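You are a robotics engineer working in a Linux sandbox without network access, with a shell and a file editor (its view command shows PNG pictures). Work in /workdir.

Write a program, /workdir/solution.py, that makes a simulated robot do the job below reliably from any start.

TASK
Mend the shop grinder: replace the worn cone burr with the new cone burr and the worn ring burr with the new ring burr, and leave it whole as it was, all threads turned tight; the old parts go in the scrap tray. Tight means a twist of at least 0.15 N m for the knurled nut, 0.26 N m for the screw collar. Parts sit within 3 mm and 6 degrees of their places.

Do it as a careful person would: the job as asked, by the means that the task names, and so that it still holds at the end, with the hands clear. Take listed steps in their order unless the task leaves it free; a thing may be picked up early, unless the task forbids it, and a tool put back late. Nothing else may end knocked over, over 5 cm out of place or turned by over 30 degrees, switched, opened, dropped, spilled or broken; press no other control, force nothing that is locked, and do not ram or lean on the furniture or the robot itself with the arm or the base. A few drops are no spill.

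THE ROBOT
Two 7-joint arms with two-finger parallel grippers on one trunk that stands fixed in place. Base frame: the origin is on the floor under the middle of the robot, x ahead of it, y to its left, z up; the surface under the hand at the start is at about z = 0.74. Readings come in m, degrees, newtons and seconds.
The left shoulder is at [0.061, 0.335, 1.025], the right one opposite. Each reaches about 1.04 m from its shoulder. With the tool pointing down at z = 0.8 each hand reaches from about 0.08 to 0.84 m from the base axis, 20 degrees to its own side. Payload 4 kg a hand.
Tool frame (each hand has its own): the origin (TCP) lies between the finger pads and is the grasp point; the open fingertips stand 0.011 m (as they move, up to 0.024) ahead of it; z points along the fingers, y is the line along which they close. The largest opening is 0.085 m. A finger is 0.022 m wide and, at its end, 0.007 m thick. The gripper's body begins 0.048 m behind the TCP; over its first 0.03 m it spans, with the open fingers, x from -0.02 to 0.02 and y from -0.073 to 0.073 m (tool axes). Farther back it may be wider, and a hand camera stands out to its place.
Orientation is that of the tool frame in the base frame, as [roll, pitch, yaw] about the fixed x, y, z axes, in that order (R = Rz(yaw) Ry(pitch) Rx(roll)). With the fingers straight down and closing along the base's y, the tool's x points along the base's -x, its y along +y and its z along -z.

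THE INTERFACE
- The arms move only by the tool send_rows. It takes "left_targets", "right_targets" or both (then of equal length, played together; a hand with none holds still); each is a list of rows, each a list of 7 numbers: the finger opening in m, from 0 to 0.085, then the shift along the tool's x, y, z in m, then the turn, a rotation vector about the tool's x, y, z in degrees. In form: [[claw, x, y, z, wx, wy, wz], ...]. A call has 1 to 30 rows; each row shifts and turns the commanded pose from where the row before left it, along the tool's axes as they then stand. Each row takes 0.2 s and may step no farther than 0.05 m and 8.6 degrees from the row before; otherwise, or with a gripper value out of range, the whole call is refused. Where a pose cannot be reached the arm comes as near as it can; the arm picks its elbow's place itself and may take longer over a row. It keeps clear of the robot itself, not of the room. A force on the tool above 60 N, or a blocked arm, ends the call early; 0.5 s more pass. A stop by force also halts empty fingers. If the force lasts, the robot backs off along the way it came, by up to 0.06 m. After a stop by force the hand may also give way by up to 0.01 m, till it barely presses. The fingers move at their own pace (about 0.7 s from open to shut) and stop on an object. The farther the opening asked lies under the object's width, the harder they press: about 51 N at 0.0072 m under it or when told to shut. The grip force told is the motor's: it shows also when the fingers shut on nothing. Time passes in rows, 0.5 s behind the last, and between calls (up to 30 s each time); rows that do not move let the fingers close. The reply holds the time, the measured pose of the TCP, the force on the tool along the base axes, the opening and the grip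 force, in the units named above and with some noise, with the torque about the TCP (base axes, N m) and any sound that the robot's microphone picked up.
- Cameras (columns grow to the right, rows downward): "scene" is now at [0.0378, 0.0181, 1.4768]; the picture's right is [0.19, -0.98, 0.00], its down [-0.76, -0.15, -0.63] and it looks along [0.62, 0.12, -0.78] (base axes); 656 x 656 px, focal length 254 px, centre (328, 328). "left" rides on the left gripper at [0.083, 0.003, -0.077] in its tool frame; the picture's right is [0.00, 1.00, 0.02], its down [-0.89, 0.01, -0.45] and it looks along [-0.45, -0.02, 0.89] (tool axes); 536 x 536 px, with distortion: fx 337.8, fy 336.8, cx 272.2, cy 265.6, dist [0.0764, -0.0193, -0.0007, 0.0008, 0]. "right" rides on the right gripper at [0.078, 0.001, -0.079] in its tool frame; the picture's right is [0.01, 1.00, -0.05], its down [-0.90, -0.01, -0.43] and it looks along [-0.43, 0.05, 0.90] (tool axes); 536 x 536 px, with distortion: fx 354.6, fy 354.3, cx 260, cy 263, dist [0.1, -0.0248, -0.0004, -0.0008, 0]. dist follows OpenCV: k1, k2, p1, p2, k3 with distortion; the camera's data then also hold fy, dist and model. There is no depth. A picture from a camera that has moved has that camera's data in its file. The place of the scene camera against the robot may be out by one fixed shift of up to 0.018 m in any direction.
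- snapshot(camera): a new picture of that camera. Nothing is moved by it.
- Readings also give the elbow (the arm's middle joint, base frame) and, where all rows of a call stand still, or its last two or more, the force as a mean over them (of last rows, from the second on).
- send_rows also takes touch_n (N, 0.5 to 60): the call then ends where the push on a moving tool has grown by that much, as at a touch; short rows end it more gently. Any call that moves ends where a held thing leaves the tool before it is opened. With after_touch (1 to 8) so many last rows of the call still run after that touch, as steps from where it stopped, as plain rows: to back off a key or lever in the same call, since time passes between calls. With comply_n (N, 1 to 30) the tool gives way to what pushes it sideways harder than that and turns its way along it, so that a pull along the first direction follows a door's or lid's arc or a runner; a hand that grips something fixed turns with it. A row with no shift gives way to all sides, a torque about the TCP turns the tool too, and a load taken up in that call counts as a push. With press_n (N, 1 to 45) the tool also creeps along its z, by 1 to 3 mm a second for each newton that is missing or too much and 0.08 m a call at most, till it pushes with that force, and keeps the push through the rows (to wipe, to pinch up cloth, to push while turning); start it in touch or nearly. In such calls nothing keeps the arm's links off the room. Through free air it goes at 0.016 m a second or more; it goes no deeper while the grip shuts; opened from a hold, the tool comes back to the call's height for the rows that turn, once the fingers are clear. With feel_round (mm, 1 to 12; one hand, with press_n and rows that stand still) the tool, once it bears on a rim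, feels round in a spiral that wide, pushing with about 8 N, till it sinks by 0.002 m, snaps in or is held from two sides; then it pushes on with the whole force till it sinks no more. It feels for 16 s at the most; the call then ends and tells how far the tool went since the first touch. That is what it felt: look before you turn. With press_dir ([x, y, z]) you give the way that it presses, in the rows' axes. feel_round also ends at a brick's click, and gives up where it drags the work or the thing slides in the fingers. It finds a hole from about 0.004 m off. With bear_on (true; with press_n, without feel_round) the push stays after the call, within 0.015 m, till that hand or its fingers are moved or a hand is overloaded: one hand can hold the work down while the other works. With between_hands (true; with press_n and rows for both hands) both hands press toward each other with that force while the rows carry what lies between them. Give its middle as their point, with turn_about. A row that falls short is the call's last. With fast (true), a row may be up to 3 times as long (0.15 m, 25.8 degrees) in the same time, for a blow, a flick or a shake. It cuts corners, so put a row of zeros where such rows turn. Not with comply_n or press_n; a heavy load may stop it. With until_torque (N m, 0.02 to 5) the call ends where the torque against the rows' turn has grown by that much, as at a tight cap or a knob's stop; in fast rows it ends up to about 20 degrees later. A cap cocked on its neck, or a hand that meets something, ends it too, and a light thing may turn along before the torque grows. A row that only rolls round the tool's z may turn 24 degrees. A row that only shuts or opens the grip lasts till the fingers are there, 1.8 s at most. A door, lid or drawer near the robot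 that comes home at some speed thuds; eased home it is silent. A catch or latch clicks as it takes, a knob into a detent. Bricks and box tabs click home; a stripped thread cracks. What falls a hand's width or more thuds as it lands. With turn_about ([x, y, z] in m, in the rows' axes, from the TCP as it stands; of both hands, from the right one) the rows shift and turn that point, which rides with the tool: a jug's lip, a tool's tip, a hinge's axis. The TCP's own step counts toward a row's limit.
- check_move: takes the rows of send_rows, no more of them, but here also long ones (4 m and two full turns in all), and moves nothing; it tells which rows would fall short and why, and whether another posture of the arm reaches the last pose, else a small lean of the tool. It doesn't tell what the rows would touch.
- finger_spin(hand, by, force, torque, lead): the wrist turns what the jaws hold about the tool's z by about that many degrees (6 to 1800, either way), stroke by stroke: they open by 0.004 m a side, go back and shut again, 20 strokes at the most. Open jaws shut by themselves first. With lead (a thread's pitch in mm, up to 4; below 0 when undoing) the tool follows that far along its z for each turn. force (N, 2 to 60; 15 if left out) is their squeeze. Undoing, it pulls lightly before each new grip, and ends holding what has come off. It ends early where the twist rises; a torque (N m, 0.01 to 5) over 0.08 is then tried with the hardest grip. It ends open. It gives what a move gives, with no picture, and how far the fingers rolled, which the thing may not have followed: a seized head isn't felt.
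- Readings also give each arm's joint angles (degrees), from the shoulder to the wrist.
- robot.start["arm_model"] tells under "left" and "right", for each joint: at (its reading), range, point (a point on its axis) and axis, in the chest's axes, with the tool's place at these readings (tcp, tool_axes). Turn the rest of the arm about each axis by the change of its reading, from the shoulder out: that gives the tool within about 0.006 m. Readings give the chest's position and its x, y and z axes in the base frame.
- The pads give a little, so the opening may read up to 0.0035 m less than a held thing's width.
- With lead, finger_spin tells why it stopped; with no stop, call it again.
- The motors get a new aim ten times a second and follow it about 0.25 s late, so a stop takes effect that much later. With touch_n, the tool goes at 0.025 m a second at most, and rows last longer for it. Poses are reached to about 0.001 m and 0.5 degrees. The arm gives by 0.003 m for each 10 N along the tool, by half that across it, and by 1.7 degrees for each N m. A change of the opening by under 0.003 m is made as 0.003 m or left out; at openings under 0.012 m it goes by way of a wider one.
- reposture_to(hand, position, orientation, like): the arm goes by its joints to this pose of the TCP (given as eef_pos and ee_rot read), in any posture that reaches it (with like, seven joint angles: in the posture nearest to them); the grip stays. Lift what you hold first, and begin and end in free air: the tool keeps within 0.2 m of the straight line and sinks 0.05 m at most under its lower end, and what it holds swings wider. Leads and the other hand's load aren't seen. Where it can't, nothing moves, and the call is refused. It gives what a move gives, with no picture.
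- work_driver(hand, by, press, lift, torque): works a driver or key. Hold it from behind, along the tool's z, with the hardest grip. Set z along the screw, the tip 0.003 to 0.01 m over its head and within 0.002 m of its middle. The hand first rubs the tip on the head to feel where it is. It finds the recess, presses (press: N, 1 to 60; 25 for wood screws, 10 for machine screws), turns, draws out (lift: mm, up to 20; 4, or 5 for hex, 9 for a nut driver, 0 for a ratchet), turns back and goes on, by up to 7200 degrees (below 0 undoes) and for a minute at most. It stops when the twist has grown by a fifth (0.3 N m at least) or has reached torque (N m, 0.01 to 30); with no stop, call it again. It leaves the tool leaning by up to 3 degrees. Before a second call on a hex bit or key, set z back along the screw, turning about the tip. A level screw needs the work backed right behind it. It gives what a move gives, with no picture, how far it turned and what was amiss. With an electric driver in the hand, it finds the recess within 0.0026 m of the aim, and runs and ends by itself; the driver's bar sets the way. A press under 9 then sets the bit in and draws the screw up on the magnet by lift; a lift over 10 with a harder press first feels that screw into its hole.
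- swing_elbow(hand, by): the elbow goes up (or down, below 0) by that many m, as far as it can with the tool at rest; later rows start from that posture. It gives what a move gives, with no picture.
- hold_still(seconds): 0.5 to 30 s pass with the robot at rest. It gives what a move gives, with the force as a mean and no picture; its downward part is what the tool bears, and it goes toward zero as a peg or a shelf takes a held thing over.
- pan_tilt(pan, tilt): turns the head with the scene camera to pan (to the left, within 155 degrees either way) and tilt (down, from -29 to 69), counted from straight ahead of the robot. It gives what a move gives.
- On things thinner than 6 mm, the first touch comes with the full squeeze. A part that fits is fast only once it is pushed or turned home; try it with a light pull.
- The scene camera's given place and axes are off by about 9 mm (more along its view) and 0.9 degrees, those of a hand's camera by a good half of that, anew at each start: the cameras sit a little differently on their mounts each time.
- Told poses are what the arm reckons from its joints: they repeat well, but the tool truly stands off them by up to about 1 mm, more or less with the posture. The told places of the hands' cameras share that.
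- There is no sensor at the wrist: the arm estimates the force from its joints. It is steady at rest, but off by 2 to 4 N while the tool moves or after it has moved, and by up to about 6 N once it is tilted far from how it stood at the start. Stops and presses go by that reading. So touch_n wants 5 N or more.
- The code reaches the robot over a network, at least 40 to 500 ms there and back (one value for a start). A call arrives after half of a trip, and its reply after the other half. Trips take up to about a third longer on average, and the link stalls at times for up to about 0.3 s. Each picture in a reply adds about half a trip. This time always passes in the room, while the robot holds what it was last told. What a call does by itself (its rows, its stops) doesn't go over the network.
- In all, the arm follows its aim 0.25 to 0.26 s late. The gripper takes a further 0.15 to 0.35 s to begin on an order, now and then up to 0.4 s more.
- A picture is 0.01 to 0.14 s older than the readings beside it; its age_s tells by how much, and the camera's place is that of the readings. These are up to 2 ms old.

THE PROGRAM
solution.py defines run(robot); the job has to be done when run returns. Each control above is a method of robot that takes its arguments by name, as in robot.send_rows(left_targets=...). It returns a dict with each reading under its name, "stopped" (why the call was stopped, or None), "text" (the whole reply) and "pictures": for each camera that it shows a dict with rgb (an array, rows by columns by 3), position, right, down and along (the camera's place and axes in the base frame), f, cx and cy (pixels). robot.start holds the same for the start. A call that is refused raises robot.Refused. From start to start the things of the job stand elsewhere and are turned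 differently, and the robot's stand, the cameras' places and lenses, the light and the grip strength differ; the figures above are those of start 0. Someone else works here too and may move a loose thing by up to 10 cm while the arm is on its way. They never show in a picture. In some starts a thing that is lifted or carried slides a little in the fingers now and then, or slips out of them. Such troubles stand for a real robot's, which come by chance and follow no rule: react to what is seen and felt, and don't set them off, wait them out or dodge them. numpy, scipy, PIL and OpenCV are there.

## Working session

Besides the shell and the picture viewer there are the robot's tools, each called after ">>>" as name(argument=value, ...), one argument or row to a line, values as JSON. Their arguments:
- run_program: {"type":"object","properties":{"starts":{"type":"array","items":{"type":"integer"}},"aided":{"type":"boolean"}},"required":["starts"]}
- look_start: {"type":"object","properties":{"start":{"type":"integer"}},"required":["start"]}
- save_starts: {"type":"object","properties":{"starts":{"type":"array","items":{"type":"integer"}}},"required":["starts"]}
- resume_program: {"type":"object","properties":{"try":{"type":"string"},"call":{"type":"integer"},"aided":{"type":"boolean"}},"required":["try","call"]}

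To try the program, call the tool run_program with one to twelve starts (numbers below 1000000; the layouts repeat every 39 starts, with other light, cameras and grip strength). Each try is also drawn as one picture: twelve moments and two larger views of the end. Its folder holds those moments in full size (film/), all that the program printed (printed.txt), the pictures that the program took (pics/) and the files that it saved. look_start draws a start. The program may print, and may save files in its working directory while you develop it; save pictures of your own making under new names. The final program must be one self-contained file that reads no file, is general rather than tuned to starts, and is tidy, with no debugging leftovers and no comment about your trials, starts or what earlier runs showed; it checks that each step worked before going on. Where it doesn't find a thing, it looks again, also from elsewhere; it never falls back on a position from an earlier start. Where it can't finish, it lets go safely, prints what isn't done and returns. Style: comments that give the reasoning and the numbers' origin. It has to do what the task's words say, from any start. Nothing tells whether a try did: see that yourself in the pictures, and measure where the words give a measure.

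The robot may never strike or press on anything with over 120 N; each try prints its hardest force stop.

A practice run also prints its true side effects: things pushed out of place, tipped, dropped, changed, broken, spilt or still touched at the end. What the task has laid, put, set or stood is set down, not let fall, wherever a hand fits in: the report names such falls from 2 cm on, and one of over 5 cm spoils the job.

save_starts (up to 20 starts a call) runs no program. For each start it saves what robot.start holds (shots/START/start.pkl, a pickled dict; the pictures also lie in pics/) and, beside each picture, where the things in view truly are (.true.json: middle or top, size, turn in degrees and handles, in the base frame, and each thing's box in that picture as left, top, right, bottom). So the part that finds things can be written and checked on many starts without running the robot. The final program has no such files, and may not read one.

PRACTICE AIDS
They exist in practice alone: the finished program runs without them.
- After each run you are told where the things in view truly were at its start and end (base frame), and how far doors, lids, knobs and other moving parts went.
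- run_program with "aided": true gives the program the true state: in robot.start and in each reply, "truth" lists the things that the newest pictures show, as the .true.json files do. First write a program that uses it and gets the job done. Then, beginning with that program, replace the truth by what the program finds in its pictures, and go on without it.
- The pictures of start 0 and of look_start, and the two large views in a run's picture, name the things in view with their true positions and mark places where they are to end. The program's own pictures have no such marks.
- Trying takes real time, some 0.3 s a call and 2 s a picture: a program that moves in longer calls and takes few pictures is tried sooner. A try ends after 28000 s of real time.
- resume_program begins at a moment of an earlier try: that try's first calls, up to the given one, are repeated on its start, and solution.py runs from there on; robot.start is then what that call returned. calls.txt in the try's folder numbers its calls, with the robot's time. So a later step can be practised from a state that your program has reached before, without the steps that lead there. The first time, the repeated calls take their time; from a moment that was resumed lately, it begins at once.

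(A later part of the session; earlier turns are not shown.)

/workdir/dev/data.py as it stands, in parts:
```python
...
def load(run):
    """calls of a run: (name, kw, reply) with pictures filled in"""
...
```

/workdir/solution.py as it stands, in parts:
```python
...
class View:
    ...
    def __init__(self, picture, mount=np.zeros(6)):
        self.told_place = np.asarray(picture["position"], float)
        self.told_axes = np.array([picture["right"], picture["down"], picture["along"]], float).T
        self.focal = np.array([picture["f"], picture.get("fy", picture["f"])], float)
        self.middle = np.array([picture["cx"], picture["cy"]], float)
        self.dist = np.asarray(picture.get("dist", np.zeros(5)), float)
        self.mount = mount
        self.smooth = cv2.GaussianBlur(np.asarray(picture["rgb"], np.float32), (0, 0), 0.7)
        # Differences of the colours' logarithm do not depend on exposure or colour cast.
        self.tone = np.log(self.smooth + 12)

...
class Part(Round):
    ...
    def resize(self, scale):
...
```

View /tmp/last.png

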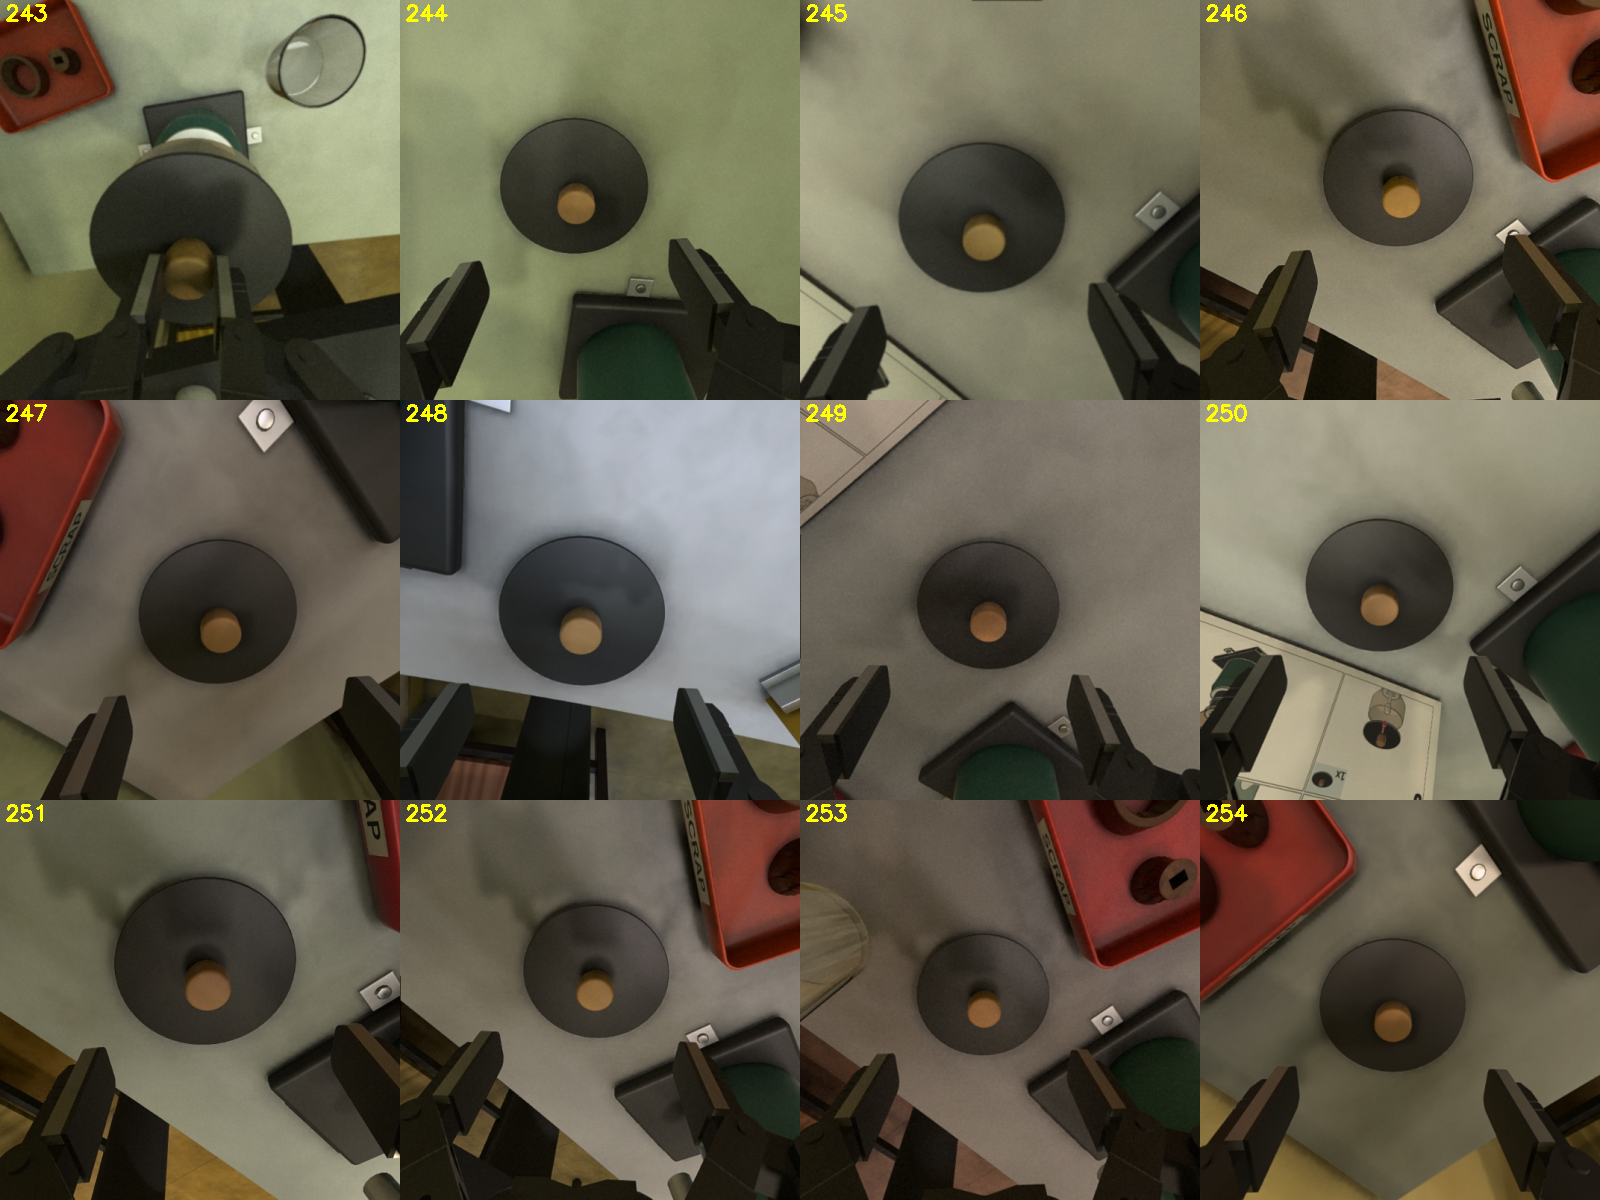

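View /tmp/slip.png

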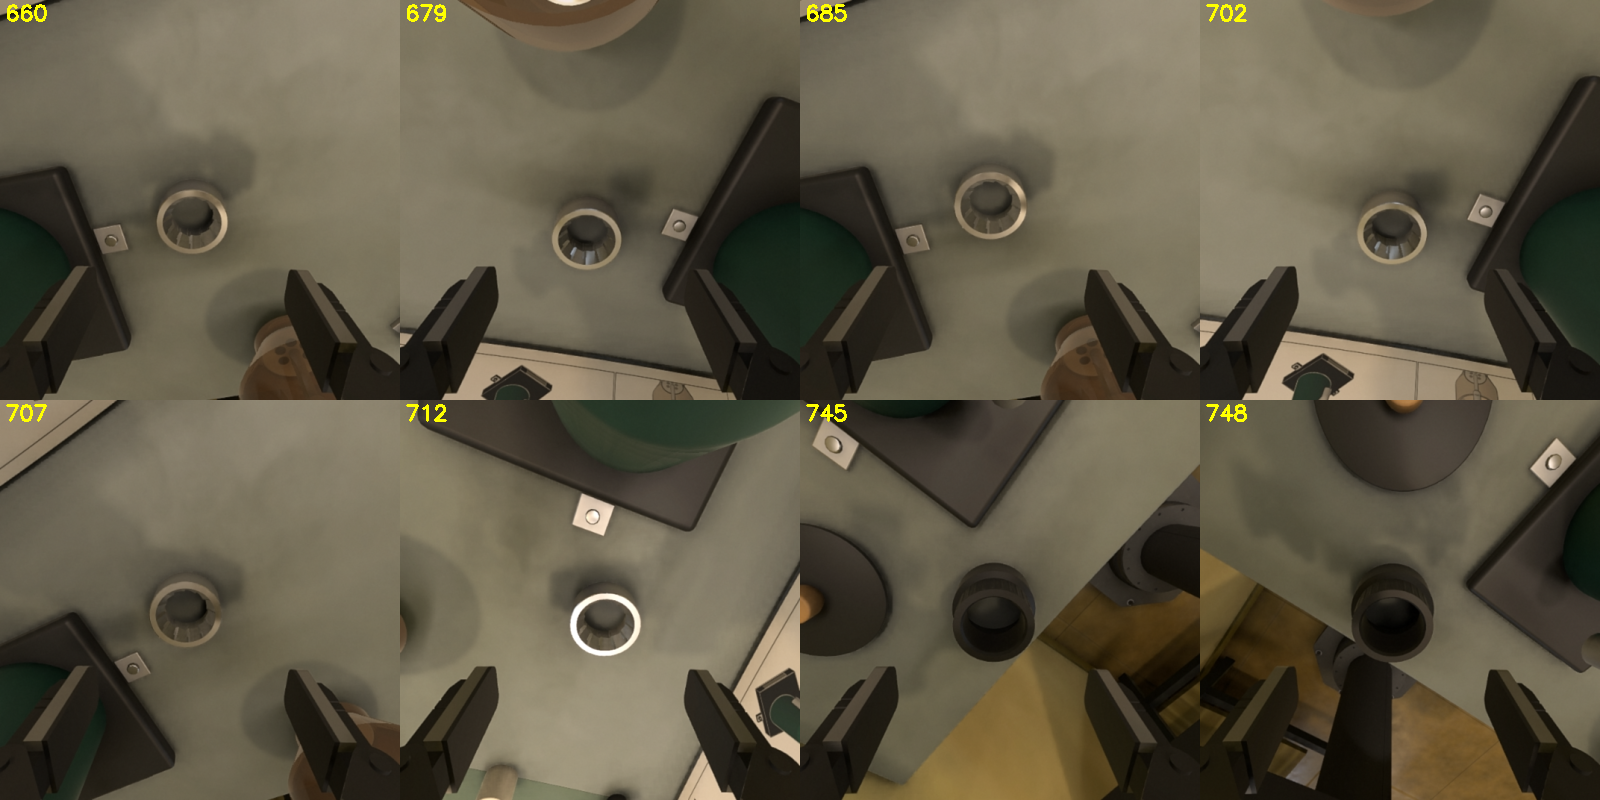

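```bash
cd /workdir && python - <<'E'
import glob, json, numpy as np, cv2
from PIL import Image
axis={243:(.606,.121),244:(.565,.161),245:(.509,.276),246:(.596,.125),247:(.634,.357),248:(.628,.13),249:(.574,.266),250:(.606,.256),251:(.653,.255),252:(.584,.2),253:(.65,.088),254:(.645,.127)}
ends=[];ins=[]
for n,xy in axis.items():
    d=f'runs/047_start{n}'
    c=json.load(open(sorted(glob.glob(d+'/pics/*_scene.json'))[-1]))
    im=np.array(Image.open(sorted(glob.glob(d+'/film/*.png'))[-1]).convert('RGB'))
    s=im.shape[0]/(2*c['cy']); x0=(im.shape[1]-2*c['cx']*s)/2
    p=np.array([*xy,0.82])-c['position']; z=p@c['along']
    u=x0+s*(c['cx']+c['f']*(p@c['right'])/z); v=s*(c['cy']+c['f']*(p@c['down'])/z); r=s*c['f']*0.36/z
    t=cv2.resize(cv2.getRectSubPix(im,(int(2*r),int(1.6*r)),(u,v)),(480,384),interpolation=cv2.INTER_CUBIC)
    cv2.putText(t,str(n),(5,20),0,0.7,(255,255,255),2); ends.append(t)
    best=None
    for j in sorted(glob.glob(d+'/pics/*_left.json'))[-6:-2]:
        q=json.load(open(j))
        if q['position'][2]>1.05 and np.hypot(*(np.array(q['position'][:2])-xy))<0.11: best=j
    t=cv2.resize(np.array(Image.open(best[:-4]+'png').convert('RGB')),(400,400),interpolation=cv2.INTER_AREA)
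    cv2.putText(t,str(n),(5,20),0,0.7,(255,255,0),2); ins.append(t)
for name,ims in (('ends',ends),('ins',ins)):
    Image.fromarray(np.vstack([np.hstack(ims[i:i+4]) for i in range(0,12,4)])).save(f'/tmp/{name}.png')
E
sed -n 1,40p solution.py; grep -n -i "start [0-9]\|trial\|earlier run\|debug\|TODO\|pickle\|imwrite\|\.save(" solution.py; grep -n "^import\|^from" solution.py
```

```text
"""Mend the shop grinder: change its cone burr and its ring burr.

The grinder is a stack on one upright axis. Lid, hopper, screw collar, ring burr, knurled nut, spacer
and cone burr come off in that order and go back in the reverse order. The worn burrs go into the
scrap tray; the other parts wait on bare places of the table.

All parts are round, so the hand camera finds and measures them by their rims. Heights come from
touches. Each step is checked by the jaws' width, a touch or a look, and begun anew if it has failed.

Lengths are in metres and angles in degrees. An outline's match runs from 0 to 1: a part in plain
view gives 0.6 or more, and chance edges give up to about 0.3. The thresholds lie between these.
"""
from copy import copy
from itertools import product

import cv2
import numpy as np
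from scipy import ndimage
from scipy.optimize import least_squares
from scipy.spatial.transform import Rotation

MM = 0.001
UP = np.array([0.0, 0.0, 1.0])


def at(xy, z):
    return np.array([xy[0], xy[1], z], float)


def bearing(degrees):
    """Level unit vector that points this many degrees left of the base's x."""
    return np.array([np.cos(np.radians(degrees)), np.sin(np.radians(degrees)), 0.0])


def wrap(degrees, period=360.0):
    return (degrees + period / 2) % period - period / 2


def turn(vector):
    """Rotation matrix of a rotation vector in degrees."""
13:from copy import copy
14:from itertools import product
16:import cv2
17:import numpy as np
18:from scipy import ndimage
19:from scipy.optimize import least_squares
20:from scipy.spatial.transform import RotationTraceback (most recent call last):
  File "<stdin>", line 18, in <module>
TypeError: 'NoneType' object is not subscriptable
```

View /tmp/ends.png

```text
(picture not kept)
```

View /tmp/ins.png

```text
The path /tmp/ins.png does not exist. Please provide a valid path.
```

```bash
cd /workdir && python - <<'E'
import glob, json, numpy as np, cv2
from PIL import Image
axis={243:(.606,.121),244:(.565,.161),245:(.509,.276),246:(.596,.125),247:(.634,.357),248:(.628,.13),249:(.574,.266),250:(.606,.256),251:(.653,.255),252:(.584,.2),253:(.65,.088),254:(.645,.127)}
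ends=[]
for n,xy in axis.items():
    d=f'runs/047_start{n}'
    c=json.load(open(sorted(glob.glob(d+'/pics/*_scene.json'))[-1]))
    im=np.array(Image.open(sorted(glob.glob(d+'/film/*.png'))[-1]).convert('RGB'))
    s=im.shape[0]/(2*c['cy']); x0=(im.shape[1]-2*c['cx']*s)/2
    p=np.array([*xy,0.82])-c['position']; z=p@c['along']
    u=x0+s*(c['cx']+c['f']*(p@c['right'])/z); v=s*(c['cy']+c['f']*(p@c['down'])/z); r=s*c['f']*0.36/z
    t=cv2.resize(cv2.getRectSubPix(im,(int(2*r),int(1.6*r)),(u,v)),(480,384),interpolation=cv2.INTER_CUBIC)
    cv2.putText(t,str(n),(5,20),0,0.7,(255,255,255),2); ends.append(t)
Image.fromarray(np.vstack([np.hstack(ends[i:i+4]) for i in range(0,12,4)])).save('/tmp/ends2.png')
E
```

```text
(no output)
```

View /tmp/ends2.png

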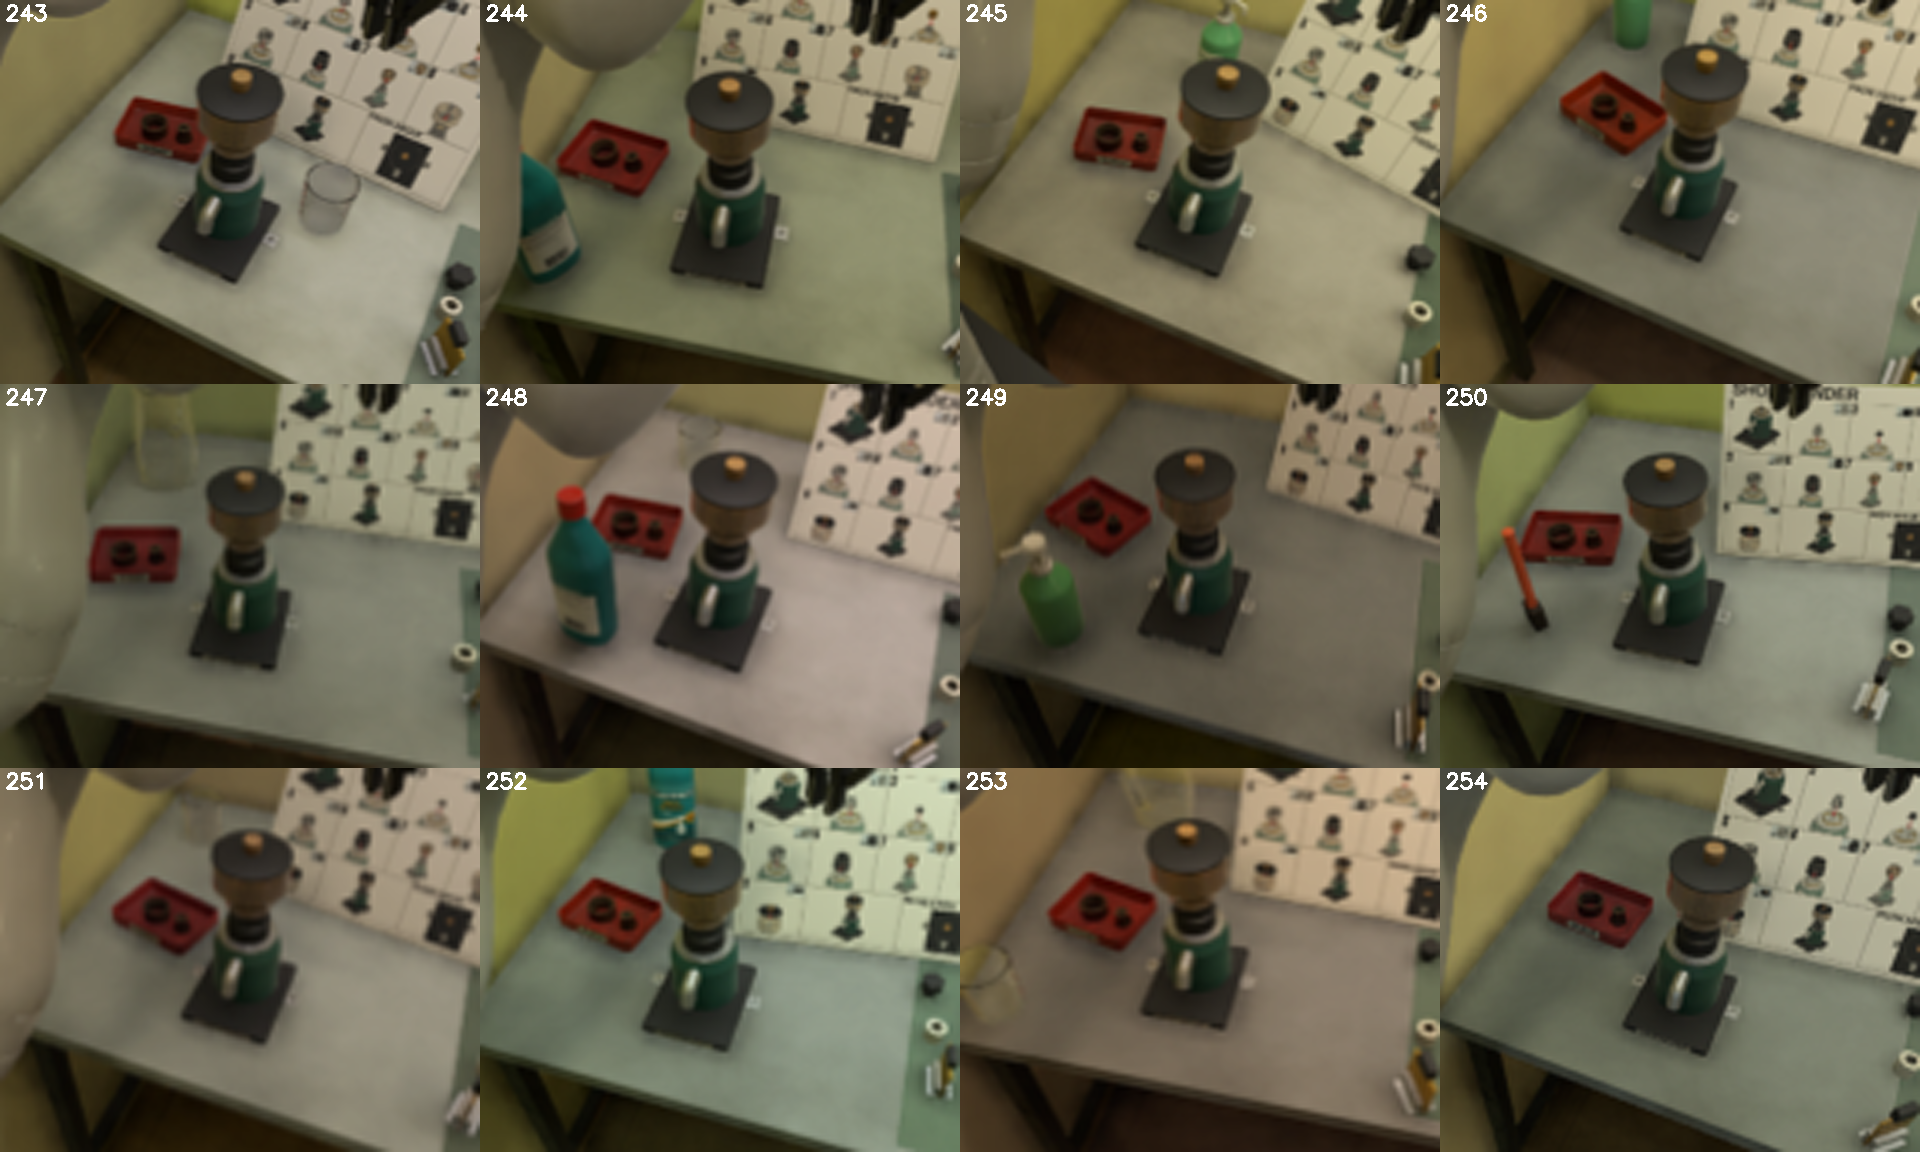

